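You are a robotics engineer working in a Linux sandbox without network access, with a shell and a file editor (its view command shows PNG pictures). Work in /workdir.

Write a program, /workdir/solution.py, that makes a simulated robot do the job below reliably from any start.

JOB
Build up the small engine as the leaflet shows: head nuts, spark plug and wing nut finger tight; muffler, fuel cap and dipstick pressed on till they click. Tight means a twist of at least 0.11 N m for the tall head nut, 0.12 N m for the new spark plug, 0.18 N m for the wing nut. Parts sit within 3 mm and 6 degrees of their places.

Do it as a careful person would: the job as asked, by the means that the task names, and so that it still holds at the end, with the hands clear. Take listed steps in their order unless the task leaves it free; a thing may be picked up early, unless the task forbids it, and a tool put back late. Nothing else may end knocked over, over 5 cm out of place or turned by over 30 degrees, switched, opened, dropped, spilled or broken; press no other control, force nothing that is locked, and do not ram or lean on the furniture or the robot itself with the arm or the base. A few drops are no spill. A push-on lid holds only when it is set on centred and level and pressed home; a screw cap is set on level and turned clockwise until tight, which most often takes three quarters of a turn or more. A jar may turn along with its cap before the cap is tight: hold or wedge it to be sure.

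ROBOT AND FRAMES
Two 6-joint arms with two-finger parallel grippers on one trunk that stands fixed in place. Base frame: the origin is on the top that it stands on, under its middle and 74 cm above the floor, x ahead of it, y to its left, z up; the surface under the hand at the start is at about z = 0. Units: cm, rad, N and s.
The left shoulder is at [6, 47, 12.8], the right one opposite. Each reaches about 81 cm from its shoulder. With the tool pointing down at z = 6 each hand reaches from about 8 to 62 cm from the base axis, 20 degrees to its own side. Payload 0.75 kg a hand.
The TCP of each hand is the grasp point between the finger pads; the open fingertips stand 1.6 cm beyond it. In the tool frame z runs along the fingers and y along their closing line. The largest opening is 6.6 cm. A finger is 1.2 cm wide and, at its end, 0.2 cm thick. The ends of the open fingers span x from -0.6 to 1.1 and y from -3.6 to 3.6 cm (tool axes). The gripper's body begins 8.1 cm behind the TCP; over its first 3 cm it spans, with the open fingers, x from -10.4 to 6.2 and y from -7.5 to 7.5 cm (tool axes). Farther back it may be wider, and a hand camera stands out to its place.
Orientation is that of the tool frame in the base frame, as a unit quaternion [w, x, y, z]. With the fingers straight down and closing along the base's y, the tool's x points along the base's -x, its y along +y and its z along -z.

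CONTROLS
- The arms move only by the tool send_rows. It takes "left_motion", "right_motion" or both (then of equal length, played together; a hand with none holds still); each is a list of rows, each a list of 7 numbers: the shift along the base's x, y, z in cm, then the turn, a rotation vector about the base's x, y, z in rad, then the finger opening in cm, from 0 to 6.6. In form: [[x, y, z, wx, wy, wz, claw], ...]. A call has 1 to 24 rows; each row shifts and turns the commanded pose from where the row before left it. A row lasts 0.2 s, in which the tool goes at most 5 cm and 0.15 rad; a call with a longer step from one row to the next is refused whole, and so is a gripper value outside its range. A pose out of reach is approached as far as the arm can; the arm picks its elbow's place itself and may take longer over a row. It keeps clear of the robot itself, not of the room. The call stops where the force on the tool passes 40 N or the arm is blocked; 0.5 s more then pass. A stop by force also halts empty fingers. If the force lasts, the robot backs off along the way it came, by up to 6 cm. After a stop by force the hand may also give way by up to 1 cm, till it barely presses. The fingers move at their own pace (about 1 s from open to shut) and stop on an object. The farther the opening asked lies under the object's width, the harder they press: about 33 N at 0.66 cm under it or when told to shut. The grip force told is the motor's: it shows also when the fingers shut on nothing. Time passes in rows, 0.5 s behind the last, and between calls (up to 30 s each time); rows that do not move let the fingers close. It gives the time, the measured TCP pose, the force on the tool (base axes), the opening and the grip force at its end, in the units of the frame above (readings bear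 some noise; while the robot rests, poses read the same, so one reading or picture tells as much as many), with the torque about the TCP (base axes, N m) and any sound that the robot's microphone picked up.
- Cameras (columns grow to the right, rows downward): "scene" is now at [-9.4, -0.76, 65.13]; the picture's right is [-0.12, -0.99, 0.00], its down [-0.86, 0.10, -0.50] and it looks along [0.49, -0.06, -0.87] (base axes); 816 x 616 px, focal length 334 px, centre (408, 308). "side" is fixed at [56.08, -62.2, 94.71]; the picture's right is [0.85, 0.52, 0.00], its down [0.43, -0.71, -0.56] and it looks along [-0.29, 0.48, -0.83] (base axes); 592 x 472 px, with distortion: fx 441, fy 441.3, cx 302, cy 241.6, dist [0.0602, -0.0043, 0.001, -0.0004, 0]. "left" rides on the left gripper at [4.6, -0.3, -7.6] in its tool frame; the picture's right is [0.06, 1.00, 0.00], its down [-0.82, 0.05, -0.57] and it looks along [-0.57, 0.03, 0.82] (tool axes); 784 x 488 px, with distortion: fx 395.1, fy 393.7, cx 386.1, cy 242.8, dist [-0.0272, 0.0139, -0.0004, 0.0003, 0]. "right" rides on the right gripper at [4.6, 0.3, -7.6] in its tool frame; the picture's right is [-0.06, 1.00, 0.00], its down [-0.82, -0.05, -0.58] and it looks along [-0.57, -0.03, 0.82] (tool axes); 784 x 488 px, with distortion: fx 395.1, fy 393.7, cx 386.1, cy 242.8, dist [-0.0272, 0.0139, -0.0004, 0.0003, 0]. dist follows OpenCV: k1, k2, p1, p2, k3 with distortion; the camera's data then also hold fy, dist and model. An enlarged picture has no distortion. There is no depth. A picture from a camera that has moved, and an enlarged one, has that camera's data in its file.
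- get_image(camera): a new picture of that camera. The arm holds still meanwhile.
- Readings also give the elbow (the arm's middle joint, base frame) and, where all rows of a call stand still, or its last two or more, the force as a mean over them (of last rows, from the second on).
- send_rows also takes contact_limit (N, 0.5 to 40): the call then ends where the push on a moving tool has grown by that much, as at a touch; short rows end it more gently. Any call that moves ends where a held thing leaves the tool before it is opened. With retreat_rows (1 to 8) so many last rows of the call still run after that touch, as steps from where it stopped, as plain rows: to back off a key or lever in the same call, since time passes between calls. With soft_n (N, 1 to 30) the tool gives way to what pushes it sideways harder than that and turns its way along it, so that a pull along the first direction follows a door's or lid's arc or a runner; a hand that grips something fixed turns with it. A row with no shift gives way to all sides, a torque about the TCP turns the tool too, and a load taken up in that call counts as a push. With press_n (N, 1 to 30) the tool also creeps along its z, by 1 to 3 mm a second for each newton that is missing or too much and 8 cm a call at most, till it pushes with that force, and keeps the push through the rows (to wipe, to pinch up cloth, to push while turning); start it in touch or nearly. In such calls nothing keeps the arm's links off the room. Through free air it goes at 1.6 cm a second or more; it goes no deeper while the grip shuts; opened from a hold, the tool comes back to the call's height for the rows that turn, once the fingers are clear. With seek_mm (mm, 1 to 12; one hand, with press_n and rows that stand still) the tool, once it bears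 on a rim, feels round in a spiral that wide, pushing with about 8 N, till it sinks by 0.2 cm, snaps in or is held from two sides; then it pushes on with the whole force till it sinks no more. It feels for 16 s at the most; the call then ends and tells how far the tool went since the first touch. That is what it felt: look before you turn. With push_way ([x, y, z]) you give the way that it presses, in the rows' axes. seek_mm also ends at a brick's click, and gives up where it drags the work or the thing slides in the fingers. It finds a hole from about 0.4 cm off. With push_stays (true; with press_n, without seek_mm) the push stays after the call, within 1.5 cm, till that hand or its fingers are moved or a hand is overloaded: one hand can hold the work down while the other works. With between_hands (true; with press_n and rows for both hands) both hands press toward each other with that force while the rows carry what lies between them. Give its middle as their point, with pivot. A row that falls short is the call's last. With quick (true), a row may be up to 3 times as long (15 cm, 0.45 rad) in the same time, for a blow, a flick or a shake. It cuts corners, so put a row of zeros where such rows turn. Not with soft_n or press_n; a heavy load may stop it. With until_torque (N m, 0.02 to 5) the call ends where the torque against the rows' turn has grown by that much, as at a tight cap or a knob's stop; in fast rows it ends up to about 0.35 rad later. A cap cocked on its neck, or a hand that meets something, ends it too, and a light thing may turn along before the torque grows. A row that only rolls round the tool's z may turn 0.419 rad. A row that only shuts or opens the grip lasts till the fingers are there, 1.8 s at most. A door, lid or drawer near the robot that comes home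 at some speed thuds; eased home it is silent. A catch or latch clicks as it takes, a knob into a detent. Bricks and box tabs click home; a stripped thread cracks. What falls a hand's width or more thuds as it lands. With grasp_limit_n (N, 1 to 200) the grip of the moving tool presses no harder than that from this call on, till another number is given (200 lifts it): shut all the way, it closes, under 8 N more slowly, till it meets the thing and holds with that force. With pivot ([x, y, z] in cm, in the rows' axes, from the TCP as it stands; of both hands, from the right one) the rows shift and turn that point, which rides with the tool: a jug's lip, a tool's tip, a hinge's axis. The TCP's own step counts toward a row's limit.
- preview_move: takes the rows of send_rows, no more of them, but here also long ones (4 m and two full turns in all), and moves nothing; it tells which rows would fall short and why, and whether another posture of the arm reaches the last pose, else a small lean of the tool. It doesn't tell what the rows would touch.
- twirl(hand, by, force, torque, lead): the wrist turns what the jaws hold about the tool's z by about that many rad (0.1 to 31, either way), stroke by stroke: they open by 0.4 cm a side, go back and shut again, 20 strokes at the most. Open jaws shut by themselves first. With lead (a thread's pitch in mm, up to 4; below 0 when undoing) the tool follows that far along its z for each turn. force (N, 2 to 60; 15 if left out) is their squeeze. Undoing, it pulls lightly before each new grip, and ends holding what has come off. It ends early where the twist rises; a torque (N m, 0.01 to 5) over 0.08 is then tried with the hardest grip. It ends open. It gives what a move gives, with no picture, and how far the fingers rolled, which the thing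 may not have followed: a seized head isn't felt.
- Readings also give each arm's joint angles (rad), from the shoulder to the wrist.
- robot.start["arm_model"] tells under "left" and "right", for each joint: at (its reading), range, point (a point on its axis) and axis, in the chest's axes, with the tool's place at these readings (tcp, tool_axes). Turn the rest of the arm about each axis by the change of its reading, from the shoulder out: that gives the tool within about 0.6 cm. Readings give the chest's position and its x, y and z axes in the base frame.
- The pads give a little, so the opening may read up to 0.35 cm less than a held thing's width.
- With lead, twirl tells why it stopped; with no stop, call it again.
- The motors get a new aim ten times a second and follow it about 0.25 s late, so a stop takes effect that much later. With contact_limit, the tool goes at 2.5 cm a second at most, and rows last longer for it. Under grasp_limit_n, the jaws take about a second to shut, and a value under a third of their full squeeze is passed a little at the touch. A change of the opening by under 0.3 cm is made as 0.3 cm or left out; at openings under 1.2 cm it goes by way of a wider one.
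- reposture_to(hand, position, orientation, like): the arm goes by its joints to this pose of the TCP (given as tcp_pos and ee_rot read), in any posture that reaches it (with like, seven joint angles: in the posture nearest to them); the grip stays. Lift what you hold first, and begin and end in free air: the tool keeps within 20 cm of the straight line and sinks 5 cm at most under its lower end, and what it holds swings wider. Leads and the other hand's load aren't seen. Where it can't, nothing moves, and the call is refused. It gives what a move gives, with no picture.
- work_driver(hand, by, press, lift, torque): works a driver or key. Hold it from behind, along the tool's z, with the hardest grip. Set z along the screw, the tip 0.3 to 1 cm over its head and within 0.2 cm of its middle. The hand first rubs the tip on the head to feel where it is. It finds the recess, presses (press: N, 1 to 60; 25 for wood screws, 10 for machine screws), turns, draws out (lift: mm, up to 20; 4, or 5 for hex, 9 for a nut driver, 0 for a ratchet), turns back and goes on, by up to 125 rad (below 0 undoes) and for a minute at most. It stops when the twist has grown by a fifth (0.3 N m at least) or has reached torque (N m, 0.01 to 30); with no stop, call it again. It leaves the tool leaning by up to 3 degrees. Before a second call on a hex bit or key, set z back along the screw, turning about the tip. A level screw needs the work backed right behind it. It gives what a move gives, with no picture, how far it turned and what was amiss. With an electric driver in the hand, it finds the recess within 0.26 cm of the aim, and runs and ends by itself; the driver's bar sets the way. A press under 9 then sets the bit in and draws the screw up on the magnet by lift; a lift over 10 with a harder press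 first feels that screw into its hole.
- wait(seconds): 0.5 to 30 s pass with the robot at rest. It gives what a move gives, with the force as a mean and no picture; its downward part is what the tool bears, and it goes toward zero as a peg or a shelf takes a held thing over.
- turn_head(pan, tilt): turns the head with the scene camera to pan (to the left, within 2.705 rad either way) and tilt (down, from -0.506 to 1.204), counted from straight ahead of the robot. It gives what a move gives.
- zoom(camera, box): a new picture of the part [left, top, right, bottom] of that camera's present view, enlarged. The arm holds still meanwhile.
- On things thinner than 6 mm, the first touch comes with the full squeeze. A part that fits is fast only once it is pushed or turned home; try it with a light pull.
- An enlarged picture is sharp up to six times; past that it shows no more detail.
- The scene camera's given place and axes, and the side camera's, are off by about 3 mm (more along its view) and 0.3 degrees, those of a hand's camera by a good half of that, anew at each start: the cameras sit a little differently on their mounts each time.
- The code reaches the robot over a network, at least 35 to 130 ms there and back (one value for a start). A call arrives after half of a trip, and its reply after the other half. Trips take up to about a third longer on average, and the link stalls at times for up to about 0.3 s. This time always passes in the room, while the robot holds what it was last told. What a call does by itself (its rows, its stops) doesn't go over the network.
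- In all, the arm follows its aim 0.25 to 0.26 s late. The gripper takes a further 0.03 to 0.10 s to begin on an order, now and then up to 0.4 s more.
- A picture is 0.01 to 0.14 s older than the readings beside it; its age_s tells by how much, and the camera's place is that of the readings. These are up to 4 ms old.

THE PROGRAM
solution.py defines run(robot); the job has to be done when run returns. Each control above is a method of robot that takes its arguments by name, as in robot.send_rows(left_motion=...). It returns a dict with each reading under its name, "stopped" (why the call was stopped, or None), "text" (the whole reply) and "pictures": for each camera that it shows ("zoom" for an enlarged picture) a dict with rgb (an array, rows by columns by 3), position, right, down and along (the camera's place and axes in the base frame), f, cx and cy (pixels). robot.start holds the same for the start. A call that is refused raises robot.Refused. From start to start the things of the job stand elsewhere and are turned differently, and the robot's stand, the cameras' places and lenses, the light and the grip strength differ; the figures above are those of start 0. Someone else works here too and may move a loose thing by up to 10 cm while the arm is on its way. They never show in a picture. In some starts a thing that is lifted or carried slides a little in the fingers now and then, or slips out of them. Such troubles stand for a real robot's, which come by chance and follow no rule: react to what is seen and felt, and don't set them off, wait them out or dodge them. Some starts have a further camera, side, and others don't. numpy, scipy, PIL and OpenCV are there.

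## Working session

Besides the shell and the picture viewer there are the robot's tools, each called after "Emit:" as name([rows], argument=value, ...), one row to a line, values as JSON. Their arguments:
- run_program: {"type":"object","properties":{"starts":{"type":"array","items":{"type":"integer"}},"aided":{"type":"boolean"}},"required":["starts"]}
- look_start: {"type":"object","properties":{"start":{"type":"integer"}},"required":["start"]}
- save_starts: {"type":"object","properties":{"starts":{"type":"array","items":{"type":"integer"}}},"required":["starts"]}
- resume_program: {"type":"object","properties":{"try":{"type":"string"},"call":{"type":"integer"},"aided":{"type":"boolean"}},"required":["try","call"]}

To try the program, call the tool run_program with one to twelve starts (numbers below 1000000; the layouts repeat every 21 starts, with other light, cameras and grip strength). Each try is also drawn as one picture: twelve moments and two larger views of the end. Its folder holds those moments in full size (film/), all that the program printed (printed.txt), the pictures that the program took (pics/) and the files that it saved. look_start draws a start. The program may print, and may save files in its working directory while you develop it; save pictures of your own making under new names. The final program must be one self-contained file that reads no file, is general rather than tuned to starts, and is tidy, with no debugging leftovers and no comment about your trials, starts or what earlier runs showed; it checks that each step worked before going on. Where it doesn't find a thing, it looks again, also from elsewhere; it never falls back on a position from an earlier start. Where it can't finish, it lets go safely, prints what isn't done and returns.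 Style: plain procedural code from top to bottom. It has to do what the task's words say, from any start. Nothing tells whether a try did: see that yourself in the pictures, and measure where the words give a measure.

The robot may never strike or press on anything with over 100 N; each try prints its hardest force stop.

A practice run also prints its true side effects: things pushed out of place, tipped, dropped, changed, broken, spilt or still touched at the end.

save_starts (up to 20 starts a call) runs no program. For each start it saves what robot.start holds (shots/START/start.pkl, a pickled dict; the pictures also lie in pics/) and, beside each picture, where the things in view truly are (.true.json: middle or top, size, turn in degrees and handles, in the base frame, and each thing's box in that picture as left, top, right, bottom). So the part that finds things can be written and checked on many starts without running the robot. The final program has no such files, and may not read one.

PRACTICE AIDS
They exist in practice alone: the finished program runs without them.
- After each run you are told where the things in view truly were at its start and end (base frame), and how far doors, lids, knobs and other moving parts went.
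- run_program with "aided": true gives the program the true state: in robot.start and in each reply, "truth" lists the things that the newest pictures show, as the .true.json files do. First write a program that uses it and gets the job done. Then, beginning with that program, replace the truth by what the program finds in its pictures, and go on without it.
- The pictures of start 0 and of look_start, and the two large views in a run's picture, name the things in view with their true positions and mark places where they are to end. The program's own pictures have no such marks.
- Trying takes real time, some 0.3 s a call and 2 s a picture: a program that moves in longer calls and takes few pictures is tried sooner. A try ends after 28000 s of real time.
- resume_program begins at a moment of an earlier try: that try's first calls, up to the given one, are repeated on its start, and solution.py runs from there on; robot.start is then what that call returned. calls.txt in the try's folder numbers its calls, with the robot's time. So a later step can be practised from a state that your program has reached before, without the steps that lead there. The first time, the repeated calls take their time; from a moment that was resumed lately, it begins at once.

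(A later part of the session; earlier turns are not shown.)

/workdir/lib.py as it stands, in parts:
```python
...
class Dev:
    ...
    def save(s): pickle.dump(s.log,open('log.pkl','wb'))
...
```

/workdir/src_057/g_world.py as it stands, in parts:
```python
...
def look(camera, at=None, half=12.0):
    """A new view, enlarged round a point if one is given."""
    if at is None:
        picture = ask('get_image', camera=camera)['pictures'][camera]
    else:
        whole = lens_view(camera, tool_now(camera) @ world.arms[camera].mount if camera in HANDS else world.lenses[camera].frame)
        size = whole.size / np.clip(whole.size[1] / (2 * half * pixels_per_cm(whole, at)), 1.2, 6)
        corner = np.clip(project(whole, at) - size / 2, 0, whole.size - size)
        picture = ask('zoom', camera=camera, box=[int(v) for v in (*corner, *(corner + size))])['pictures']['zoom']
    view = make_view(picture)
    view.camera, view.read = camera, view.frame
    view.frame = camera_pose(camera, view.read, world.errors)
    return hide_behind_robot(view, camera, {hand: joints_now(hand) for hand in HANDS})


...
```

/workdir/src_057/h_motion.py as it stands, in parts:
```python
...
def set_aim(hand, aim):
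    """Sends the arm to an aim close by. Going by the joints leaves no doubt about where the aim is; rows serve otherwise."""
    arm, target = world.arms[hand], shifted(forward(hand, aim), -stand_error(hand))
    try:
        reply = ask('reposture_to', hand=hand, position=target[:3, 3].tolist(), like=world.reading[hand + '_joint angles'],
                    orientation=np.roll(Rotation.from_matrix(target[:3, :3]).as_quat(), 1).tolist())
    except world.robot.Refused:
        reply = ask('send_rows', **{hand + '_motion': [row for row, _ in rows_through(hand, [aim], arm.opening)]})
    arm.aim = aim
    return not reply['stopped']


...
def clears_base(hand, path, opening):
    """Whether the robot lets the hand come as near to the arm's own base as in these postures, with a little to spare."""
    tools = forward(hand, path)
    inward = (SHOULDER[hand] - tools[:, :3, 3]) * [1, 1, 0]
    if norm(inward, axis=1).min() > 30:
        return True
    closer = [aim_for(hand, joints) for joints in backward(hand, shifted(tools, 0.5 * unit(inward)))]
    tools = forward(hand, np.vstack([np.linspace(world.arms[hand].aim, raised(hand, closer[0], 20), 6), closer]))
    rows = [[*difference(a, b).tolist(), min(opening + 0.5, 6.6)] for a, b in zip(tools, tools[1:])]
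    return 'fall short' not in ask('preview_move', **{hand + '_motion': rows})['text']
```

```bash
cd /workdir && cat src/k_handling.py
```

```text
# ---------------------------------------------------------------- seeing a part from close by

FINE = [0.2, 0.15, 0.1, 0.07, 0.05, 0.04]


def new_part(name, frame):
    return SimpleNamespace(name=name, frame=frame, hand=None, in_hand=None, seat=None, seated=False)


def lose(part, why):
    world.parts = [kept for kept in world.parts if kept is not part]
    raise Trouble(f'the {part.name} {why}')


def doubt(part, why, hand=None):
    """Gives up a part that may have moved or have been mistaken, unless a hand finds it anew; a spot that fails twice is ruled out."""
    world.parts = [kept for kept in world.parts if kept is not part]
    if hand:
        find_with(hand)
    if part.name in missing():
        world.ruled_out.append((part.name, middle_of(part.name, part.frame)))
    raise Trouble(f'the {part.name} {why}')


def middle_of(name, frame):
    return place(frame, shape_of(name).middle)


def folds_of(name):
    return KINDS[name].folds if name in KINDS else 2


def twins(name, frame):
    """A pose and, of a hexagon, the one turned on by half a face."""
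    return [frame @ spin for spin in SPINS[:1 + 2 * (folds_of(name) == 6):2]]


def lookalikes(name, frame):
    """Ways to rest that are easily taken for this one: a plate turned by quarters or off its stand, a part tipped or turned over."""
    spot = middle_of(name, frame)[:2]
    if folds_of(name) == 1:
        steps = (0, STAND_TOP * np.sign(STAND_TOP / 2 - frame[2, 3]))[:1 + (name == 'gasket')]
        return [shifted(frame @ spin, UP * step) for step in steps for spin in SPINS[::6]][1:]
    if abs(frame[2, 2]) > 0.9 and {UPRIGHT, UPSIDE_DOWN} <= set(KINDS[name].poses):
        return [resting_pose(name, spot, heading(frame[:3, 1]), 180 * (frame[2, 2] > 0), 0)]
    return [resting_pose(name, spot, heading(frame[:3, 2]), lean, spin)
            for lean, spin in KINDS[name].poses if lean % 180 and folds_of(name) == 2]


def resting_freedom(name, frame, reach, height=0.15):
    lying = tilt(frame) > 0.5
    turns = [0.1 if lying and folds_of(name) == 2 else 0.012, 0.012, min(0.3 * reach, 0.2) * bool(lying or folds_of(name))]
    return freedom(middle_of(name, frame), [reach, reach, height], turns, about_z(heading(frame[:3, 2])))


def leaning_freedom(name, frame, reach):
    return freedom(middle_of(name, frame), [reach, reach, 0.3], [0.15, 0.15, 0.2])


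def sight_part(part, start, views, reach):
    """Fits a part that stands about in some views, the newest first; tells whether it is there."""
    name, shape = part.name, shape_of(part.name)
    hide_behind(views, [part])
    results = [search(shape, twins(name, frame), views, resting_freedom(name, frame, reach * 0.6), reach)
               for frame in [start] + lookalikes(name, start) * (not part.seated)]
    result = max(results, key=lambda found: evidence(found, 0.05 * (found is results[0])))
    leaning = search(shape, twins(name, result.frame), views, leaning_freedom(name, result.frame, reach * 0.6), reach)
    if evidence(leaning, -0.1) > evidence(result):
        result = leaning
    newest = fit(shape, result.frame, views[:1], resting_freedom(name, result.frame, 0.05, 0.05), FINE[2:])
    if len(views) > 1 and newest.count > 20 and newest.score < 0.2:  # it has been moved since the earlier views
        del views[1:]
        return sight_part(part, start, views, reach)
    if result.score < 0.4 or result.count <= 20:
        return False
    part.frame = result.frame
    note_stand(part)
    return True


def note_stand(part):
    """The gasket's stand is taken to be right under it, until the gasket has once been lifted."""
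    if part.name == 'gasket' and abs(part.frame[2, 3] - STAND_TOP) < 0.6 and 'gasket' not in world.lifted:
        world.furniture['stand'] = shifted(part.frame, -UP * part.frame[2, 3])


def sight_held(part, views):
    """Fits a part in the fingers. It likely sits as before, but it may have slid."""
    hide_behind(views, [part])
    tool, shape = tool_now(part.hand), shape_of(part.name)
    before, pivot, axes = tool @ part.in_hand, place(tool, UP * 1.1), tool[:3, :3]
    free = freedom(pivot, [0.06, 0.07, 0.06], [0.03, 0.03, 0.03], axes)
    result = max((fit(shape, start, views, free, FINE) for start in twins(part.name, before)), key=lambda found: found.score)
    swings = [(0, angle, 0) for angle in (0, -0.1, 0.1, -0.2, 0.2, -0.3, 0.3)] + [(0, 0, angle) for angle in (-0.15, 0.15, -0.3, 0.3)]
    starts = [start for swing in swings for start in twins(part.name, turned(before, axes @ swing, pivot))]
    slid = search(shape, starts, views, freedom(pivot, [0.3, 0.08, 0.3], [0.04, 0.1, 0.06], axes), 1.0, 2)
    if (slid.score > result.score + 0.08 + 0.1 * (result.score > 0.5) and slid.count > 0.4 * result.count
            and evidence(slid) > evidence(result)):
        result = slid
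    if result.score < 0.3 or result.count < 15 or width_now(part.hand) < 0.2:
        raise Trouble(f'the {part.name} is not in the hand')
    part.in_hand = inverse(tool) @ result.frame


def views_round(part, hand):
    """Views of a part's seat from the working hand, the idle hand and the head, and the seat's pose in them."""
    park(other(hand), watching=True)
    views = [look(hand)]
    engine = sight_engine(views[0])
    engine = world.engine if engine is None else engine
    for camera in (other(hand), 'scene'):
        view = look(camera, place(engine, (*part.seat[:2, 3], DECK + 1)), 9)
        result = fit_engine(view, 0.25)
        if result is not None:
            view.frame = engine @ inverse(result.frame) @ view.frame
            views.append(view)
    return views, engine @ part.seat


def sight_seated(part, hand, least_score=0.35):
    """Fits a part on or above its seat; gives its height, or None if it isn't there."""
    kind, shape = KINDS[part.name], shape_of(part.name)
    views, seat = views_round(part, hand)
    seat, turns = unspun(part.name, seat, part.frame), np.arange(36 // kind.folds if kind.folds > 1 else 1) * 10 * DEG
    play = 0.12 if part.name in ('element', 'strainer') else 0.04
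    free = freedom(middle_of(part.name, seat), [play, play, 0.4], [0.015, 0.015, 0.15 if kind.folds > 1 else 0.01])
    starts = [shifted(seat, UP * height) @ pose(rotation=about_z(angle))
              for height in np.arange(0, kind.entry + 0.3, 0.4) for angle in turns]
    result = search(shape, starts, hide_behind(views, [part]), free, 0.3, 3)
    if result.score < least_score or result.count < 15:
        return None
    part.frame = result.frame
    return place(inverse(seat), result.frame[:3, 3])[2]


# ---------------------------------------------------------------- taking and putting

NUDGES = [(0, 0), (0, 0), (0.1, 0), (-0.1, 0), (0, 0.1), (0, -0.1)]


def unspun(name, target, frame):
    """The target, turned about its axis as the frame is, if the part's spin makes no difference."""
    if KINDS[name].folds == 1:
        return target
    rotation = (inverse(target) @ frame)[:3, :3]
    return target @ pose(rotation=about_z(np.arctan2(rotation[1, 0] - rotation[0, 1], rotation[0, 0] + rotation[1, 1])))


def carried_along(name, before, after):
    """The least motion that takes a part from one pose to another."""
    return (after if KINDS[name].folds == 2 else unspun(name, after, before)) @ inverse(before)


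def tool_for(part, target, like):
    """The tool's pose, nearest to another one, that brings the held part to a target."""
    return unspun(part.name, target, like @ part.in_hand) @ inverse(part.in_hand)


def take(part, plan):
    """Picks a part up; if it lies so that the plan no longer serves, tells so and leaves it."""
    hand, grasp, arm, start = plan.hand, plan.grasp, world.arms[plan.hand], part.frame
    park(other(hand))
    world.tried.append(plan.pick)
    travel(hand, backward(hand, backed(plan.pick, 5.5)), min(open_width(grasp) + 0.5, 6.6))
    views = []
    for back in (2.8, 0.8, 0):
        views.insert(0, look(hand))
        if not sight_part(part, start, views, 1.5):
            world.tried.pop()
            doubt(part, 'is not where it was', hand)
        seen = part.frame
        before, now = outer_points(part.name, np.array([start, seen]))[..., 2].min(1)
        drift = UP * min(wrapped(now - before, STAND_TOP), now)
        part.frame = shifted(seen, -drift)
        pick = carried_along(part.name, start, part.frame) @ plan.pick
        pick = shifted(pick, UP * max(-over_table(pick, open_width(grasp)), 0))
        if norm(difference(plan.pick, pick)[2:] * [0.25, 1, 1, 1]) > 0.2:
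            world.tried.pop()
            return False
        if back > 1 and arm_room(hand, backward(hand, line(backed(pick, 4), pick, 4)), open_width(grasp), things([part])).min() < -0.1:
            return False
        pick = shifted(pick, drift)
        arm.opening = open_width(grasp)
        glide(hand, backed(pick, back), 0.8, back > 1)
        settle(hand, backed(pick, back), 0.06 if grasp.sink else 0.1, UP * TIP)
    if grasp.sink:
        pick = backed(pick, -grasp.sink)
        set_fingers(hand, 0, grasp_limit_n=3)
        glide(hand, pick, 0.15, False)
    if (tool_now(hand) - pick)[2, 3] > 0.35 + grasp.sink / 3:
        raise Trouble(f'the fingers do not get down to the {part.name}')
    set_fingers(hand, 0, grasp_limit_n=KINDS[part.name].squeeze)
    lifted = shifted(tool_now(hand), UP * lift_of(part))
    part.hand, part.in_hand, part.seated = hand, inverse(tool_now(hand)) @ seen, False
    world.lifted.add(part.name)
    part.in_hand[1, 3] -= place(part.in_hand, grasp.at)[1]
    glide(hand, lifted, 0.5, False)
    if (lifted - tool_now(hand))[2, 3] > 0.25:  # the load weighs the arm down
        settle(hand, lifted, 0.15)
    sight_held(part, [look(hand)])
    return True


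def height_over(part, seat):
    return place(inverse(seat), (tool_now(part.hand) @ part.in_hand)[:3, 3])[2]


def has_missed(part):
    """Looks whether a held rod has gone down beside its tube, which is not to be felt."""
    views, seat = views_round(part, part.hand)
    sight_held(part, views)
    return norm((tool_now(part.hand) @ part.in_hand - seat)[:2, 3]) > 0.75


def lower_into(part, put, lowest):
    """Brings the held part over its seat and down to a height above it; where it catches, tries again close by."""
    hand, kind = part.hand, KINDS[part.name]
    over = tool_for(part, shifted(world.engine @ part.seat, UP * (kind.entry + 1.5)), put)
    travel(hand, raised(hand, backward(hand, over), 1.0))
    for attempt, nudge in enumerate(NUDGES):
        for above in (0.8, 0.25)[attempt > 0:]:
            views, seat = views_round(part, hand)
            sight_held(part, views)
            target = shifted(seat, (*nudge, 0))
            settle(hand, tool_for(part, shifted(target, UP * (kind.entry + above)), put), 0.04 + 0.1 * above, part.in_hand[:3, 3])
        for height in sorted({max(kind.entry - 0.7, lowest), lowest}, reverse=True):
            goal, foot = tool_for(part, shifted(target, UP * height), put), part.in_hand[:3, 3]
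            highest = max(height, kind.stop) + min(0.35, (kind.entry - kind.stop) / 2)
            glide(hand, goal, 0.25, False)
            if (height_over(part, seat) > highest
                    or kind.folds == 1 and norm((place(tool_now(hand), foot) - place(goal, foot))[:2]) > 0.1):
                settle(hand, goal, 0.12, foot)
            if height_over(part, seat) > highest or part.name == 'dipstick' and height > lowest and has_missed(part):
                break
        else:
            if part.name == 'gasket':  # on over the dowels, as far as the fingertips let it
                settle(hand, tool_for(part, shifted(target, UP * 0.5), put), 0.12, foot)
            return shifted(seat, UP * kind.stop)
        glide(hand, tool_for(part, shifted(target, UP * (kind.entry + 0.8)), put), 0.5, False)
    raise Trouble(f'the {part.name} does not go in')


def way_back(hand):
    """Where the open fingers go from a part: straight back, or aslant or less far if that keeps them off something."""
    tool, options = tool_now(hand), []
    for slant, distance in product((0, -0.4, 0.4, -1, 1), (3.5, 2.3)):
        end = tool @ pose(distance * unit(np.array([slant, 0, -1])))
        path = backward(hand, line(tool, end, 8))
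        if not slant or in_range(path).all() and end[2, 3] > tool[2, 3] - 0.5:
            tightness = (0.2 - arm_room(hand, path, width_now(hand), things())).clip(0).mean()
            options.append((distance * tightness + 0.25 * abs(slant) - 0.1 * distance, end))
    return min(options, key=lambda option: option[0])[1]


def let_go(part, frame):
    hand, opening = part.hand, min(width_now(part.hand) + 0.3 + KINDS[part.name].spread, 6.6)
    frame = unspun(part.name, frame, tool_now(hand) @ part.in_hand)
    set_fingers(hand, opening)
    part.hand, part.frame = None, frame
    if width_now(hand) < opening - 0.4:  # the fingers have wedged in a recess
        set_fingers(hand, width_now(hand) - 0.05)
        glide(hand, shifted(tool_now(hand), UP * 0.7), 0.15, False)
        set_fingers(hand, opening)
    glide(hand, way_back(hand), 0.7)


def put_down(part, put, target):
    """Sets the held part on the table."""
    hand = part.hand
    travel(hand, backward(hand, tool_for(part, shifted(target, UP * 3), put)))
    glide(hand, tool_for(part, shifted(target, UP * 0.5), put), 0.6)
    down = tool_for(part, shifted(target, -UP * 0.15), put)
    glide(hand, shifted(down, UP * max(-over_table(down, width_now(hand) + 1), 0)), 0.2, False)
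    let_go(part, shifted(target, -UP * 0.1))
    if 0.5 < tilt(target) < 1:
        part.frame = resting_pose(part.name, (middle_of(part.name, target) - 2 * target[:3, 2])[:2], 0, *UPRIGHT)


def best_put(part, goals):
    """The tool's pose and the goal that serve best for a held part as it sits in the fingers, if any do."""
    openings = np.minimum(width_now(part.hand) + np.array([0.2, 0.2 + KINDS[part.name].spread]), 6.6)
    puts = put_options(goals, part.hand, inverse(part.in_hand), openings[0])
    costs = with_room(part.hand, puts, openings, things([part]))
    return (puts.tools[costs.argmin()], puts.index[costs.argmin()]) if np.isfinite(costs).any() else (None, None)


def revised(part, plan, goals):
    """The planned pose for putting and its goal, or better ones if the part has shifted in the fingers."""
    change = difference(plan.put, tool_for(part, goals.frames[plan.goal], plan.put))
    put, goal = best_put(part, goals) if norm(change[:3]) > 0.8 or norm(change[3:]) > 0.15 else (plan.put, plan.goal)
    if put is None:
        raise Trouble(f'the {part.name} sits askew in the fingers')
    return put, goal


def bring(part):
    """Takes a part, by way of the table if it lies awkwardly, and sets it on its seat; gives the hand that did it."""
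    for _ in range(6):
        goals = goals_on_engine(part.name, part.seat)
        plan = plan_move(part, goals)
        if plan.cost > 4.0:
            table = goals_on_table(part, goals)
            first = plan_move(part, table, odd_grasps(part))
            if first.cost + 1 < plan.cost:
                if take(part, first):
                    put, goal = revised(part, first, table)
                    put_down(part, put, table.frames[goal])
                continue
        if np.isfinite(plan.cost) and take(part, plan):
            put, goal = revised(part, plan, goals)
            frame, part.seated = lower_into(part, put, goals.heights[goal]), True
            let_go(part, frame)
            return plan.hand
    doubt(part, 'cannot be taken')


# ---------------------------------------------------------------- screwing and pressing

def twist_now(hand):
    """The torque against a clockwise turn, the wrist's friction included."""
    return -np.dot(world.reading[hand + '_wrist_torque'], tool_now(hand)[:3, 2])


def roll(hand, angle, opening, joints=None, **limits):
    """Sets the fingers and turns the last joint alone, the others resting at some angles; tells if it got through."""
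    arm, count = world.arms[hand], int(abs(angle) / 0.41) + 1
    aim = arm.aim if joints is None else np.r_[aim_for(hand, joints)[:5], arm.aim[5]]
    rows = rows_through(hand, [aim], arm.opening) * (joints is not None) + [([0.0] * 6 + [opening], aim)] * (opening != arm.opening)
    row = [0.0] * 3 + (forward(hand, aim)[:3, 2] * angle / count).tolist() + [opening]
    arm.opening = opening
    return send(hand, rows + [(row, aim + angle * np.eye(6)[5])] * count, **limits)


def from_above(part, hold, opening, lean_cost, sweep):
    """The hand and the pose for a grip along a part's axis, leaning no more than the reach asks."""
    point, options = place(part.frame, hold.at), []
    for hand, lean in product(HANDS, np.array([0, 2, 3, 4, 5, 6.5, 10, 15, 22]) * DEG):
        axis = np.cross(UP, unit((SHOULDER[hand] - point) * [1, 1, 0]))
        tools = np.array([turned(frame @ gripping(hold), axis * lean, point)
                          for frame in part.frame @ SPINS[::24 // (KINDS[part.name].folds or 8)]])
        costs, joints = visit_costs(hand, tools[:, None])
        room = arm_room(hand, joints[:, 0], opening, things([part]))
        costs += lean_cost * lean * (1 + 6 * lean) + 12 * (0.58 - joints[:, 0, 2]).clip(0)
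        costs += np.where((room.min() if sweep else room) > 0, 0, 10) + 0.1 * np.abs(joints[:, 0, 5] + sweep)
        options.append((costs.min(), hand, tools[costs.argmin()]))
    cost, hand, tool = min(options, key=lambda option: option[0])
    if cost > 10:
        raise Trouble(f'the {part.name} is out of reach')
    return hand, tool


def hover_over(part, hand, tool, opening):
    """Goes to just above a pose at a part on its seat and looks; gives the corrected pose and the part's height."""
    start, kind = part.frame, KINDS[part.name]
    park(other(hand), watching=True)
    travel(hand, raised(hand, backward(hand, tool), 2.6), opening)
    height = sight_seated(part, hand)
    if height is None:
        lose(part, 'is not on its place')
    spin = heading((inverse(start) @ part.frame)[:3, 0]) * bool(kind.folds)
    spin = wrapped(spin, 2 * np.pi / (kind.folds or 1))
    return shifted(tool, part.frame[:3, 3] - start[:3, 3]) @ pose(rotation=about_z(-spin)), height


def wrist_friction(hand):
    opening, rest, twists = world.arms[hand].opening, sunk(hand, 0.15), []
    for angle in (0.15, -0.15):
        roll(hand, angle, opening, rest, grasp_limit_n=200)
        twists.append(twist_now(hand))
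    return np.clip((twists[0] - twists[1]) / 2, 0.07, 0.2)


def screw_down(part):
    """Turns a part down its thread until it is tight: in long strokes at first, then feeling the twist step by step."""
    kind = KINDS[part.name]
    thread, face, lead = kind.thread, 2 * np.pi / kind.folds, kind.thread.pitch / (2 * np.pi)
    opening, end = thread.hold.width + 0.75, (face * (5.4 // face) + thread.play) / 2
    hand, tool = from_above(part, thread.hold, opening, 25, end)
    arm, (tool, first) = world.arms[hand], hover_over(part, hand, tool, opening)
    glide(hand, backed(tool, 1.2), 0.6)
    settle(hand, tool, 0.07, UP)
    friction, twist, wary, play = wrist_friction(hand), 0.0, 0, thread.play
    height = kind.stop if first > kind.stop - 0.25 else first
    while twist < thread.twist and height > -0.4:
        rest = None
        if arm.aim[5] > end - 0.05 and twist < 0.1 or arm.aim[5] > 2.9:
            rest, play = backward(hand, shifted(tool, UP * (max(height, 0) - first))), thread.play
            roll(hand, -face * ((arm.aim[5] + end + 0.1 - play) // face) - play, opening, rest)
            settle(hand, forward(hand, np.r_[rest[:5], joints_now(hand)[5]]), 0.2, UP)
        before, free = joints_now(hand)[5], min(end - arm.aim[5], (height - 0.08) / lead + play)
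        if free > 0.5 and wary <= 0 and twist < 0.1:
            wary = 0 if roll(hand, free, thread.shut, rest, until_torque=0.16) else 2
        else:
            roll(hand, 0.08 if twist > 0.1 or wary == 2 else 0.15 if thread.play else 0.3, thread.shut, rest)
            wary -= 1
        done = max(joints_now(hand)[5] - before, 0.05)
        twist, height, play = twist_now(hand) - friction, height - max(done - play, 0) * lead, max(play - done, 0)
        if width_now(hand) < 1.0:
            twist, height = 0.0, -1.0
    jammed = height > 0.2 or norm((place(tool_now(hand), UP) - place(tool, UP))[:2]) > 0.45
    roll(hand, -thread.play / 2, opening + 0.3)
    glide(hand, forward(hand, raised(hand, joints_now(hand), 2.8)), 0.7)
    if twist < thread.twist or jammed:
        raise Trouble(f'the {part.name} does not get tight')
    return hand


def press_home(part):
    """Pushes a part down with the shut fingers, harder and harder, until it clicks; a valve only until it is down."""
    kind = KINDS[part.name]
    hand, tool = from_above(part, grip(kind.top, 0, TIP), 0.0, 3, 0)
    tool, height = hover_over(part, hand, tool, 2.0)
    set_fingers(hand, 0, grasp_limit_n=200)
    settle(hand, shifted(tool, UP * 0.3), 0.1, UP * TIP)
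    for force in (10, 17, 24, 30):
        reply = ask('send_rows', **{hand + '_motion': [[0.0] * 7] * 10}, press_n=force, push_way=[0, 0, -1])
        if world.clicked or reply['stopped'] or tool_now(hand)[2, 3] < tool[2, 3] - height - (0.8 if kind.stop else 0):
            break
    retake(hand)
    travel(hand, raised(hand, joints_now(hand), 3.5), 2.0)
    return hand
```

```bash
cd /workdir && cat src/l_survey.py
```

```text
# ---------------------------------------------------------------- finding the things on the table

CELL = 0.2


def steep_pixels(view):
    image = level_image(view, 0)
    return np.uint8(norm(np.dstack([cv2.Sobel(image, -1, 1, 0), cv2.Sobel(image, -1, 0, 1)]), axis=-1) > 0.6)


def table_corners(view):
    """The near right and the far left corner of the top in reach; its sides show as long straight edges."""
    x, y = np.mgrid[-8:75:0.5, -70:70:0.5]
    grid = np.dstack([x, y, 0 * x])
    seen = unhidden(hide_behind([view])[0], grid.reshape(-1, 3), 0.5).reshape(x.shape)
    steep = seen * sample(cv2.dilate(steep_pixels(view), np.ones((3, 3))), project(view, grid))
    xs, ys = (values[steep.sum(axis) > 0.7 * seen.sum(axis).clip(40)] for values, axis in ((x[:, 0], 1), (y[0], 0)))
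    return np.array([[xs[xs < 0].max(initial=-7) + 0.5, ys[ys < -40].max(initial=-70) + 0.5],
                     [xs[xs > 55].min(initial=75) - 0.5, ys[ys > 40].min(initial=70) - 0.5]])


def on_table(view, pixels):
    lens = [[view.focal[0], 0, view.centre[0]], [0, view.focal[1], view.centre[1]], [0, 0, 1]]
    rays = cv2.undistortPoints(pixels[:, None].astype(float), np.array(lens), view.dist)[:, 0]
    rays = np.c_[rays, np.ones(len(rays))] @ view.frame[:3, :3].T
    return view.frame[:3, 3] + rays * (view.frame[2, 3] / np.maximum(-rays[:, 2:], 1e-3))


def blobs_in(view):
    """Clusters of sharp edges that no known thing accounts for, each as points on the table."""
    low, high = world.table
    points = on_table(view, np.vstack([np.argwhere(steep_pixels(view))[:, ::-1], (0, 0)]))[:, :2]
    cells = np.unique(((points[((points > low) & (points < high)).all(1)] - low) / CELL).astype(int), axis=0)
    points = np.c_[low + (cells + 0.5) * CELL, np.zeros(len(cells))]
    seen = unhidden(hide_behind([view])[0], points, 0.5)
    marks = np.zeros(((high - low) / CELL + 1).astype(int), np.uint8)
    marks[tuple(cells[seen].T)] = 1
    labels = cv2.connectedComponents(cv2.dilate(marks, np.ones((4, 4))))[1][tuple(cells.T)] * seen
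    blobs = [points[labels == label] for label in np.unique(labels[seen])]
    return sorted((blob for blob in blobs if len(blob) > 7), key=lambda blob: -len(blob))


def circle_round(blob):
    centre = (blob.min(0) + blob.max(0)) / 2
    return centre, norm(blob - centre, axis=1).max()


def resting_poses(name, lean, spin, level, view, point):
    """The poses in which a thing could rest with some tilt and at some level so that its middle hides a point of the table."""
    eye, poses = view.frame[:3, 3], []
    period = 2 * np.pi if lean % 180 else 2 * np.pi / folds_of(name) if folds_of(name) else 0.01
    for yaw in period * spread(period * shape_of(name).size, 0.45, 1, 48):
        frame = shifted(resting_pose(name, np.zeros(2), yaw, lean, spin), UP * level)
        poses.append(shifted(frame, (point + (eye - point) * middle_of(name, frame)[2] / eye[2]) * [1, 1, 0]))
    return [twin for frame in poses for twin in twins(name, frame)] if lean % 180 else poses


def tint_match(name, frame, view):
    """How well a thing's colour against the table's is that of its kind, from 0 to 1; a glint may make it brighter."""
    shape, colours = shape_of(name), []
    inside = np.argwhere(shape.grid < 0) * shape.step + shape.low
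    around = middle_of(name, frame) * [1, 1, 0] + np.c_[polygon(shape.size + 2.5, 60), np.zeros(60)]
    for points in (place(frame, inside[::1 + len(inside) // 300]), around):
        points = points[unhidden(view, points) | (np.arange(len(points)) == 0)]
        colours.append(np.median(sample(level_image(view, 1), project(view, points) / 2), 0))
    (red, green, blue), (bright, ruddy) = colours[0] - colours[1], TINTS[name]
    brighter, redder = (red + green + blue) / 3 - bright, red - (green + blue) / 2 - ruddy
    glint = max(brighter, 0)
    return np.exp(-0.5 * (brighter / (0.45 + glint)) ** 2 - 0.5 * (redder / (0.15 + 0.25 * ruddy + 0.25 * glint)) ** 2)


def missing():
    names = [name for name, _ in things()]
    return [name for name in TINTS if names.count(name) < (len(KINDS[name].seats) if name in KINDS else 1)]


def look_in_rack(camera):
    """Finds the parts that stand in the rack's holes."""
    names, rack = sorted(set(missing()) & set(RACK_FEET)), world.furniture.get('rack')
    if not names or rack is None:
        return
    view = look(camera, rack[:3, 3] + UP * 5, 12)
    del world.furniture['rack']
    result = search(shape_of('rack'), [rack], hide_behind([view]), resting_freedom('rack', rack, 2, 0.04), 4)
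    world.furniture['rack'] = rack = result.frame if result.score > 0.5 and result.count > 150 else rack
    for name in names:
        hide_behind([view])
        starts = [rack @ pose((0, hole, RACK_FEET[name])) for hole in RACK_HOLES]
        result = max((search(shape_of(name), twins(name, start), [view], resting_freedom(name, start, 0.3), 0.5) for start in starts),
                     key=lambda found: found.score * (found.count > 40))
        if result.score > 0.4 and result.count > 40:
            world.parts.append(new_part(name, result.frame))


def stands_apart(name, frame):
    nearest = min(norm(middle_of(name, frame) - middle_of(*thing)) for thing in things() if thing[0] != 'stand')
    return nearest > 1 and room_around(outer_points(name, frame[None]), 0.0, things())[0] > -0.2


def ruled_out(name, point):
    return sum(name == wrong and norm((spot - point)[:2]) < 3 for wrong, spot in world.ruled_out) > 1


def identify(blob, view):
    """Fits the missing things to a blob and notes the one that matches, if any."""
    (point, radius), eye, best = circle_round(blob), view.frame[:3, 3], (0.35, None, None)
    for name in missing():
        shape = shape_of(name)
        if not 0.3 < shape.size / radius < 2.2 or ruled_out(name, point):
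            continue
        for (lean, spin), level in product(KINDS[name].poses if name in KINDS else [UPRIGHT], {0, STAND_TOP * (name == 'gasket')}):
            starts = resting_poses(name, lean, spin, level, view, point)
            reach = max(abs(radius - shape.size), 1.0) + max(0.25 * shape.size, 0.3)
            result = search(shape, starts, [view], resting_freedom(name, starts[-1], reach, 0.04), reach, 3, 500)
            if (result.score > 0.42 and result.count > 0.6 * len(own_edges(shape, result.frame, eye, 500))
                    and stands_apart(name, result.frame)):
                covered = hidden_by_shape(bulk_of(name), result.frame, blob, eye, 0.3).mean()
                best = max(best, (result.score * covered ** 0.5 * tint_match(name, result.frame, view), name, result.frame),
                           key=lambda option: option[0])
    _, name, frame = best
    if name == 'rack':
        world.furniture['rack'] = frame
        look_in_rack(view.camera)
    elif name:
        world.parts.append(new_part(name, frame))
        note_stand(world.parts[-1])
    return name is not None


def find_with(camera):
    """Looks for what is missing; gives the view and the middles of the blobs that stay unexplained."""
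    whole, unexplained = look(camera), []
    if 'rack' in world.furniture and in_picture(whole, project(whole, world.furniture['rack'][:3, 3])):
        look_in_rack(camera)
    for rough in blobs_in(whole):
        point, radius = circle_round(rough)
        if missing() and unhidden(hide_behind([whole])[0], rough, 0.5).sum() > 7:
            view, found = look(camera, point, max(radius + 3, 7)), True
            while found:
                found = False
                for blob in blobs_in(view):
                    centre = circle_round(blob)[0]
                    if (not found and norm(blob - point, axis=1).min() < radius + 0.5
                            and all(norm(centre - spot) > 0.7 for spot in unexplained)):
                        found = identify(blob, view)
                        unexplained += [centre] * (not found and len(blob) > 30)
    return hide_behind([whole])[0], unexplained


def suspect_points(name, view):
    """Points of the table behind whatever a view shows unexplained and behind the rack, each with the level of its support."""
    eye, spacing, points = view.frame[:3, 3], shape_of(name).size + 1, []
    for blob in blobs_in(view):
        for point in [circle_round(blob)[0], *blob] * (len(blob) > 15):
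            points += [(point, 0)] * all(norm(point - taken) > spacing for taken, _ in points)
    if name in RACK_FEET and 'rack' in world.furniture:
        tops = place(world.furniture['rack'], [(0, hole, RACK_TOP + 1) for hole in RACK_HOLES])
        points += [(eye + (top - eye) * eye[2] / (eye - top)[2], RACK_TOP) for top in tops[unhidden(view, tops)]]
    return [(point, level) for point, level in points if norm(point - eye) < 55]


def find_fallen(name, views):
    """Looks harder for a part, which may lean on something, be half hidden or have fallen on the rack."""
    shape, best = shape_of(name), (0.13, None)
    leaning = ([(15, spin) for spin in range(0, 360, 90)] if folds_of(name) == 1
               else [(lean, 0) for lean in (20, 45, 68, 112, 135, 160)])
    for view in views:
        for point, level in suspect_points(name, view):
            for lean, spin in KINDS[name].poses + leaning * (level == 0):
                starts, reach = resting_poses(name, lean, spin, level, view, point), 0.7 * shape.size + 1
                result = search(shape, starts, [view], leaning_freedom(name, starts[-1], reach), reach, 3, 500)
                if result.count > 30 and stands_apart(name, result.frame) and not ruled_out(name, middle_of(name, result.frame)):
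                    shown = result.count / len(own_edges(shape, result.frame, view.frame[:3, 3], 500))
                    merit = ((result.score - 0.2 - 0.04 * ((lean, spin) in leaning)) * min(shown, 1) ** 0.5
                             * tint_match(name, result.frame, view))
                    best = max(best, (merit, result.frame), key=lambda option: option[0])
    if best[1] is not None:
        world.parts.append(new_part(name, best[1]))


def well_shown(view, spots, farthest):
    pixels = project(view, spots)
    shown = (np.abs(pixels / view.size - 0.5) < 0.43).all(1) & (norm(spots - view.frame[:3, 3], axis=1) < farthest)
    shown[shown] = unhidden(view, spots[shown] + UP * 0.8, 1.2)
    return shown


def best_lookout(spots, weights):
    """The hand and the posture that show most of some spots on the table."""
    best, order = (0, None, None), np.searchsorted(np.cumsum(weights), spread(12, 1) * weights.sum())
    for hand, target, swing, lean in product(HANDS, spots[np.unique(order)], (-0.7, 0, 0.7), (-0.3, 0.15, 0.6)):
        joints = backward(hand, viewing_pose(hand, target, 20, swing, lean, 0))
        if posture_cost(joints) < 1 and path_room(hand, joints[None])[0] > 2:
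            view = lens_view(hand, forward(hand, joints) @ world.arms[hand].mount)
            gain = weights @ well_shown(hide_behind([hide_behind_robot(view, hand, {hand: joints})])[0], spots, 45)
            if gain > best[0] and clears_base(hand, joints[None], 6.6):
                best = gain, hand, joints
    return best[1:]


def find_leaflet():
    """The leaflet stands in the arms' way, and its pictures aren't to be taken for parts."""
    view, results = hide_behind([look('scene')])[0], []
    for y in range(-45, 46, 15):
        starts = [pose((50, y, 0), about_z(yaw * DEG)) for yaw in range(-20, 21, 5)]
        results.append(search(shape_of('leaflet'), starts, [view], freedom((55, y, 10), [6, 6, 0.1], [0.002, 0.002, 0.1]), 10, 3, 600))
    best = max(results, key=lambda result: result.score * (result.count > 100))
    if best.score > 0.42:
        world.furniture['leaflet'] = best.frame
    world.table = table_corners(view)


def survey():
    """Finds all loose things anew: with the head camera, then with the hands' where that one can't see; gives their views."""
    world.parts = [part for part in world.parts if part.seated]
    for hand in HANDS:
        park(hand)
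    (x0, y0), (x1, y1) = world.table
    spots = np.mgrid[x0:x1:1.5, y0:y1:1.5, :1].reshape(3, -1).T
    spots = spots[room_around(spots[:, None] + UP * 0.3, 0.0, things()) > 0.7]
    view, unexplained = find_with('scene')
    weights, views = np.where(well_shown(view, spots, 130), 0.02, np.where(spots[:, 0] > 0, 1.0, 0.2)), []
    for spot in unexplained:
        weights[norm(spots - spot, axis=1) < 2] = 4
    for _ in range(10):
        hand, joints = best_lookout(spots, weights) if missing() else (None, None)
        if hand is None:
            break
        park(other(hand))
        travel(hand, joints, 6.6)
        views.append(find_with(hand)[0])
        weights[well_shown(views[-1], spots, 45)] *= 0.1
    return views
```

```bash
cd /workdir && awk '{k=$4; if(k!=p){ if(p!="") printf "%s x%d | ", p, n; printf "%s@%d ", $1,$2; n=0}; n++; p=k} END{print p, n}' runs/058_start319/calls.txt | tr '|' '\n' | awk -F'[@ ]+' '$2>=860' | tr '\n' '|' | sed 's/send_rows/rows/g; s/preview_move/pv/g; s/get_image/img/g; s/reposture_to/REP/g' | cut -c1-7000
```

```text
 863@1399 img x1 | 864@1399 zoom x33 | 897@1432 pv x5 | 902@1436 rows x1 | 903@1436 img x1 | 904@1437 zoom x5 | 909@1438 pv x4 | 913@1444 rows x2 | 915@1446 img x1 | 916@1446 zoom x2 | 918@1446 pv x3 | 921@1453 rows x2 | 923@1455 img x1 | 924@1455 zoom x6 | 930@1458 pv x3 | 933@1463 rows x1 | 934@1463 img x1 | 935@1463 zoom x1 | 936@1464 pv x3 | 939@1466 rows x2 | 941@1469 img x1 | 942@1469 pv x3 | 945@1473 rows x2 | 947@1476 img x1 | 948@1476 zoom x8 | 956@1479 pv x1 | 957@1482 rows x1 | 958@1482 img x1 | 959@1483 zoom x2 | 961@1483 pv x2 | 963@1488 rows x2 | 965@1490 img x1 | 966@1491 zoom x3 | 969@1491 pv x3 | 972@1494 rows x2 | 974@1497 img x1 | 975@1497 zoom x4 | 979@1499 pv x2 | 981@1506 rows x2 | 983@1506 img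 x1 | 984@1507 zoom x5 | 989@1510 rows x2 | 991@1515 img x1 | 992@1515 zoom x2 | 994@1549 rows x2 | 996@1553 img x1 | 997@1553 zoom x38 | 1035@1587 pv x5 | 1040@1592 rows x1 | 1041@1592 img x1 | 1042@1592 zoom x5 | 1047@1593 pv x6 | 1053@1599 rows x1 | 1054@1599 img x1 | 1055@1599 zoom x1 | 1056@1599 pv x3 | 1059@1603 rows x2 | 1061@1608 img x1 | 1062@1608 zoom x4 | 1066@1611 pv x2 | 1068@1615 rows x1 | 1069@1615 img x1 | 1070@1615 pv x3 | 1073@1619 rows x2 | 1075@1623 img x1 | 1076@1623 zoom x4 | 1080@1624 pv x4 | 1084@1628 rows x1 | 1085@1628 img x1 | 1086@1628 zoom x3 | 1089@1629 pv x4 | 1093@1633 rows x1 | 1094@1633 img x1 | 1095@1634 pv x3 | 1098@1638 rows x1 | 1099@1638 img x1 | 1100@1638 zoom x5 | 1105@1640 pv x3 | 1108@1644 rows x2 | 1110@1647 img x1 | 1111@1647 zoom x6 | 1117@1648 pv x3 | 1120@1652 rows x2 | 1122@1657 img x1 | 1123@1657 zoom x1 | 1124@1660 rows x3 | 1127@1668 img x1 | 1128@1668 zoom x2 | 1130@1703 rows x2 | 1132@1706 img x1 | 1133@1706 zoom x39 | 1172@1740 pv x7 | 1179@1744 rows x1 | 1180@1744 img x1 | 1181@1744 zoom x6 | 1187@1746 pv x4 | 1191@1750 rows x2 | 1193@1755 img x1 | 1194@1755 zoom x4 | 1198@1757 pv x4 | 1202@1762 rows x2 | 1204@1765 img x1 | 1205@1765 pv x3 | 1208@1769 rows x1 | 1209@1769 img x1 | 1210@1769 zoom x7 | 1217@1772 pv x3 | 1220@1778 rows x2 | 1222@1779 img x1 | 1223@1779 zoom x3 | 1226@1780 pv x3 | 1229@1786 rows x2 | 1231@1790 img x1 | 1232@1790 zoom x3 | 1235@1792 pv x2 | 1237@1797 rows x2 | 1239@1801 img x1 | 1240@1801 zoom x3 | 1243@1802 pv x4 | 1247@1808 rows x1 | 1248@1808 img x1 | 1249@1808 zoom x6 | 1255@1809 pv x4 | 1259@1813 rows x2 | 1261@1816 img x1 | 1262@1816 zoom x3 | 1265@1817 pv x3 | 1268@1822 rows x1 | 1269@1822 img x1 | 1270@1822 zoom x2 | 1272@1825 rows x2 | 1274@1829 img x1 | 1275@1829 zoom x2 | 1277@1862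 rows x2 | 1279@1867 img x1 | 1280@1868 rows x1 | 1281@1868 img x1 | 1282@1870 rows x1 | 1283@1870 img x2 | 1285@1871 zoom x1 | 1286@1875 rows x1 | 1287@1875 img x1 | 1288@1875 zoom x40 | 1328@1908 pv x5 | 1333@1914 rows x1 | 1334@1914 img x1 | 1335@1914 zoom x4 | 1339@1916 pv x5 | 1344@1919 rows x1 | 1345@1919 img x1 | 1346@1919 zoom x4 | 1350@1922 pv x4 | 1354@1927 rows x2 | 1356@1929 img x1 | 1357@1929 pv x2 | 1359@1932 rows x1 | 1360@1932 img x1 | 1361@1933 zoom x5 | 1366@1933 pv x2 | 1368@1936 rows x2 | 1370@1939 img x1 | 1371@1939 pv x3 | 1374@1943 rows x2 | 1376@1946 img x1 | 1377@1946 zoom x1 | 1378@1947 pv x2 | 1380@1953 rows x2 | 1382@1957 img x1 | 1383@1957 zoom x2 | 1385@1957 pv x2 | 1387@1960 rows x1 | 1388@1961 img x1 | 1389@1961 zoom x5 | 1394@1963 pv x1 | 1395@1966 rows x2 | 1397@1970 img x1 | 1398@1970 zoom x4 | 1402@1972 pv x2 | 1404@1976 rows x2 | 1406@1979 img x1 | 1407@1980 zoom x4 | 1411@1983 rows x2 | 1413@1986 img x1 | 1414@1986 zoom x2 | 1416@2021 rows x2 | 1418@2025 img x2 | 1420@2025 zoom x3 | 1423@2031 rows x1 | 1424@2032 img x1 | 1425@2032 zoom x38 | 1463@2064 pv x6 | 1469@2069 rows x1 | 1470@2069 img x1 | 1471@2069 zoom x4 | 1475@2070 pv x3 | 1478@2076 rows x1 | 1479@2076 img x1 | 1480@2076 pv x2 | 1482@2082 rows x1 | 1483@2082 img x1 | 1484@2082 zoom x6 | 1490@2084 pv x2 | 1492@2087 rows x1 | 1493@2087 img x1 | 1494@2087 zoom x8 | 1502@2089 pv x4 | 1506@2095 rows x2 | 1508@2096 img x1 | 1509@2096 zoom x2 | 1511@2097 pv x3 | 1514@2102 rows x2 | 1516@2104 img x1 | 1517@2105 zoom x1 | 1518@2105 pv x2 | 1520@2109 rows x1 | 1521@2109 img x1 | 1522@2109 zoom x7 | 1529@2110 pv x2 | 1531@2114 rows x2 | 1533@2117 img x1 | 1534@2118 zoom x4 | 1538@2119 pv x2 | 1540@2125 rows x2 | 1542@2127 img x1 | 1543@2127 zoom x4 | 1547@2127 pv x2 | 1549@2134 rows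 x2 | 1551@2136 img x1 | 1552@2136 zoom x2 | 1554@2139 rows x2 | 1556@2143 img x1 | 1557@2143 zoom x2 | 1559@2176 rows x3 | 1562@2183 img x2 | 1564@2184 zoom x2 | 1566@2188 rows 1|
```

```bash
cd /workdir && ls runs/058_start319/film && ls runs/058_start319/pics | grep scene.png | tr '\n' ' '; rm -f v/a.png; python3 - <<'E'
from PIL import Image, ImageDraw
import glob,re
fs=sorted(glob.glob('runs/058_start319/pics/*_scene.png'),key=lambda f:int(re.findall(r'/(\d+)_',f)[-1]))
print(len(fs))
fs=fs[:12]
W=Image.new('RGB',(4*400,3*300))
for i,f in enumerate(fs):
    im=Image.open(f).crop((330,190,490,310)).resize((400,300),Image.LANCZOS)
    ImageDraw.Draw(im).text((4,4),f.split('/')[-1],fill='yellow')
    W.paste(im,(i%4*400,i//4*300))
W.save('v/a.png')
E
```

```text
00_0s.png
01_47s.png
02_131s.png
03_235s.png
04_373s.png
05_570s.png
06_862s.png
07_1064s.png
08_1302s.png
09_1553s.png
10_1876s.png
11_2189s.png
000_scene.png 007_scene.png 009_scene.png 048_scene.png 101_scene.png 1049_scene.png 1186_scene.png 1342_scene.png 1480_scene.png 342_scene.png 449_scene.png 894_scene.png 904_scene.png 914_scene.png 14
```

View /workdir/v/a.png

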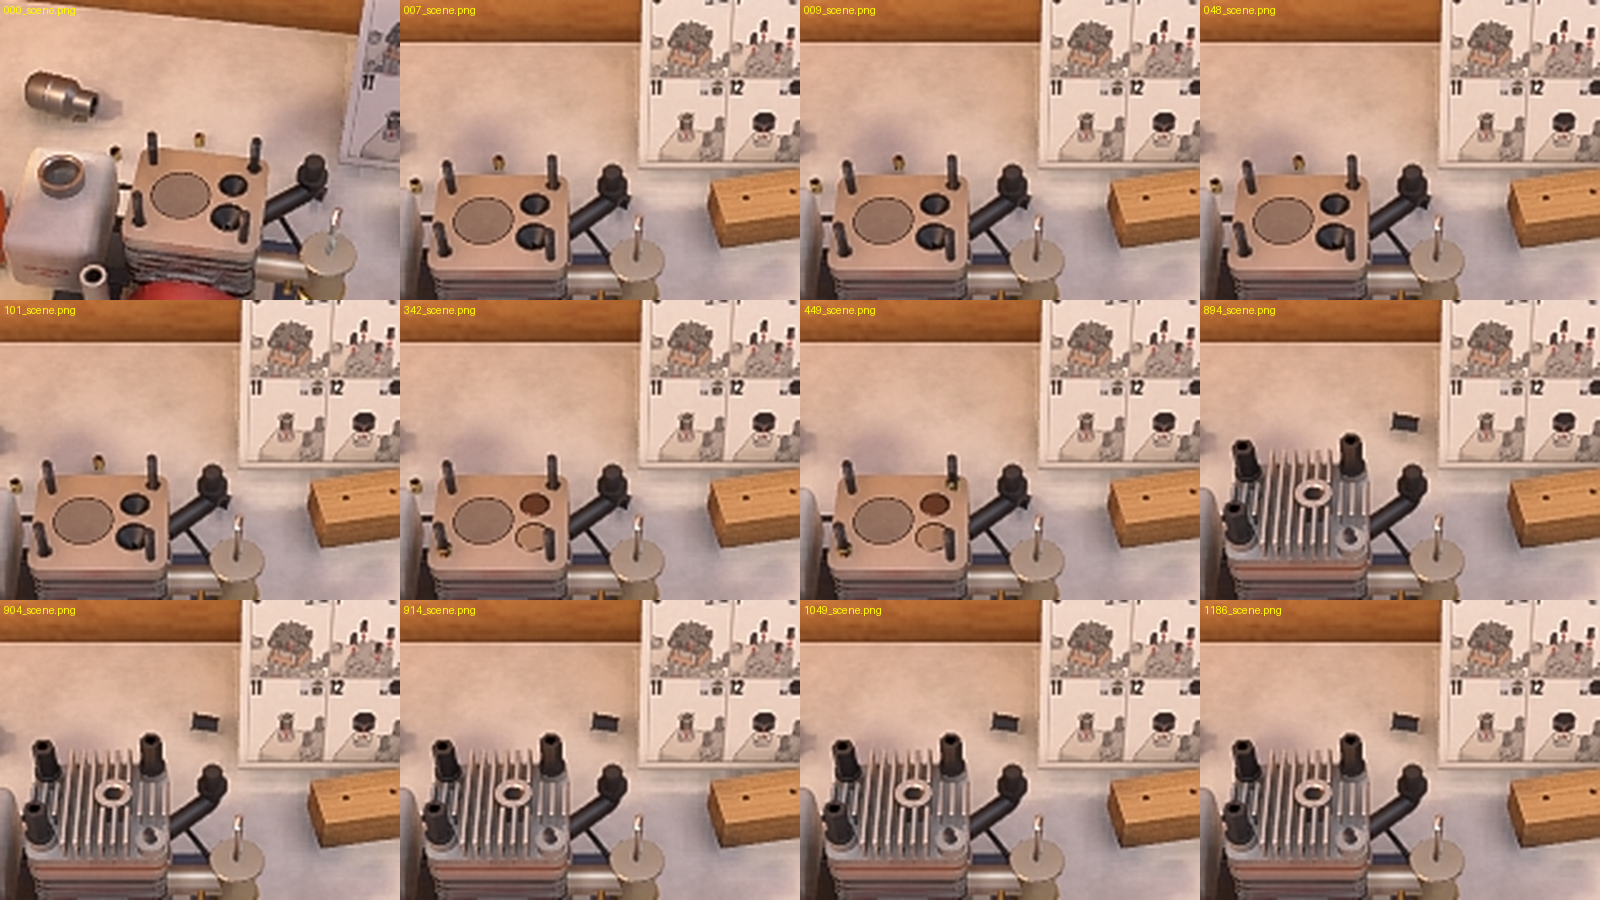

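```bash
cd /workdir && awk '{k=$4; if(k!=p){ if(p!="") printf "%s x%d | ", p, n; printf "%s@%d ", $1,$2; n=0}; n++; p=k} END{print p, n}' runs/058_start319/calls.txt | tr '|' '\n' | awk -F'[@ ]+' '$2>=740 && $2<870' | tr '\n' '|' | sed 's/send_rows/rows/g; s/preview_move/pv/g; s/get_image/img/g; s/reposture_to/REP/g' | cut -c1-3000; echo; ls runs/058_start319/pics | grep png | awk -F_ '$1>=840 && $1<=916 && length($1)==3' | tr '\n' ' '; cat mk4.sh
```

```text
 740@1139 REP x7 | 747@1145 rows x2 | 749@1147 img x1 | 750@1152 rows x3 | 753@1158 img x1 | 754@1158 zoom x2 | 756@1160 REP x2 | 758@1161 img x1 | 759@1161 zoom x2 | 761@1163 REP x5 | 766@1168 rows x3 | 769@1171 img x1 | 770@1171 zoom x2 | 772@1178 rows x2 | 774@1182 img x1 | 775@1182 zoom x2 | 777@1185 rows x1 | 778@1186 REP x6 | 784@1191 rows x6 | 790@1209 REP x1 | 791@1214 rows x4 | 795@1227 REP x1 | 796@1233 rows x22 | 818@1267 img x1 | 819@1268 zoom x2 | 821@1273 rows x2 | 823@1277 img x1 | 824@1279 rows x1 | 825@1280 REP x4 | 829@1282 img x1 | 830@1284 rows x1 | 831@1284 REP x1 | 832@1284 img x1 | 833@1286 rows x1 | 834@1287 REP x3 | 837@1290 rows x2 | 839@1291 img x1 | 840@1296 rows x1 | 841@1297 REP x1 | 842@1301 rows x1 | 843@1301 img x1 | 844@1301 zoom x9 | 853@1354 img x1 | 854@1354 zoom x9 | 863@1399 img x1 | 864@1399 zoom x33 |

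869_left.png 870_zoom.png 871_zoom.png 874_right.png 880_right.png 883_right.png 890_right.png 894_scene.png 895_zoom.png 896_zoom.png 897_zoom.png 898_zoom.png 899_zoom.png 900_zoom.png 901_zoom.png 902_zoom.png 903_zoom.png 904_scene.png 905_zoom.png 906_zoom.png 907_zoom.png 908_zoom.png 909_zoom.png 910_zoom.png 911_zoom.png 912_zoom.png 913_zoom.png 914_scene.png 915_zoom.png 916_zoom.png #!/bin/bash
# mk4.sh "python call" [RUN CALL]
if [ $# -le 1 ]; then body="begin(Logged(robot)); persist(get_ready) and $1"; else body="restore(robot,'/workdir/runs/$2/ck_$3.pkl'); $1"; fi
cat > /workdir/solution.py <<G
import sys; sys.path.insert(0,'/workdir')
exec(open('/workdir/dev.py').read())
def job(robot): $body
def run(robot):
    instrument()
    guarded(lambda: job(robot))
G
```

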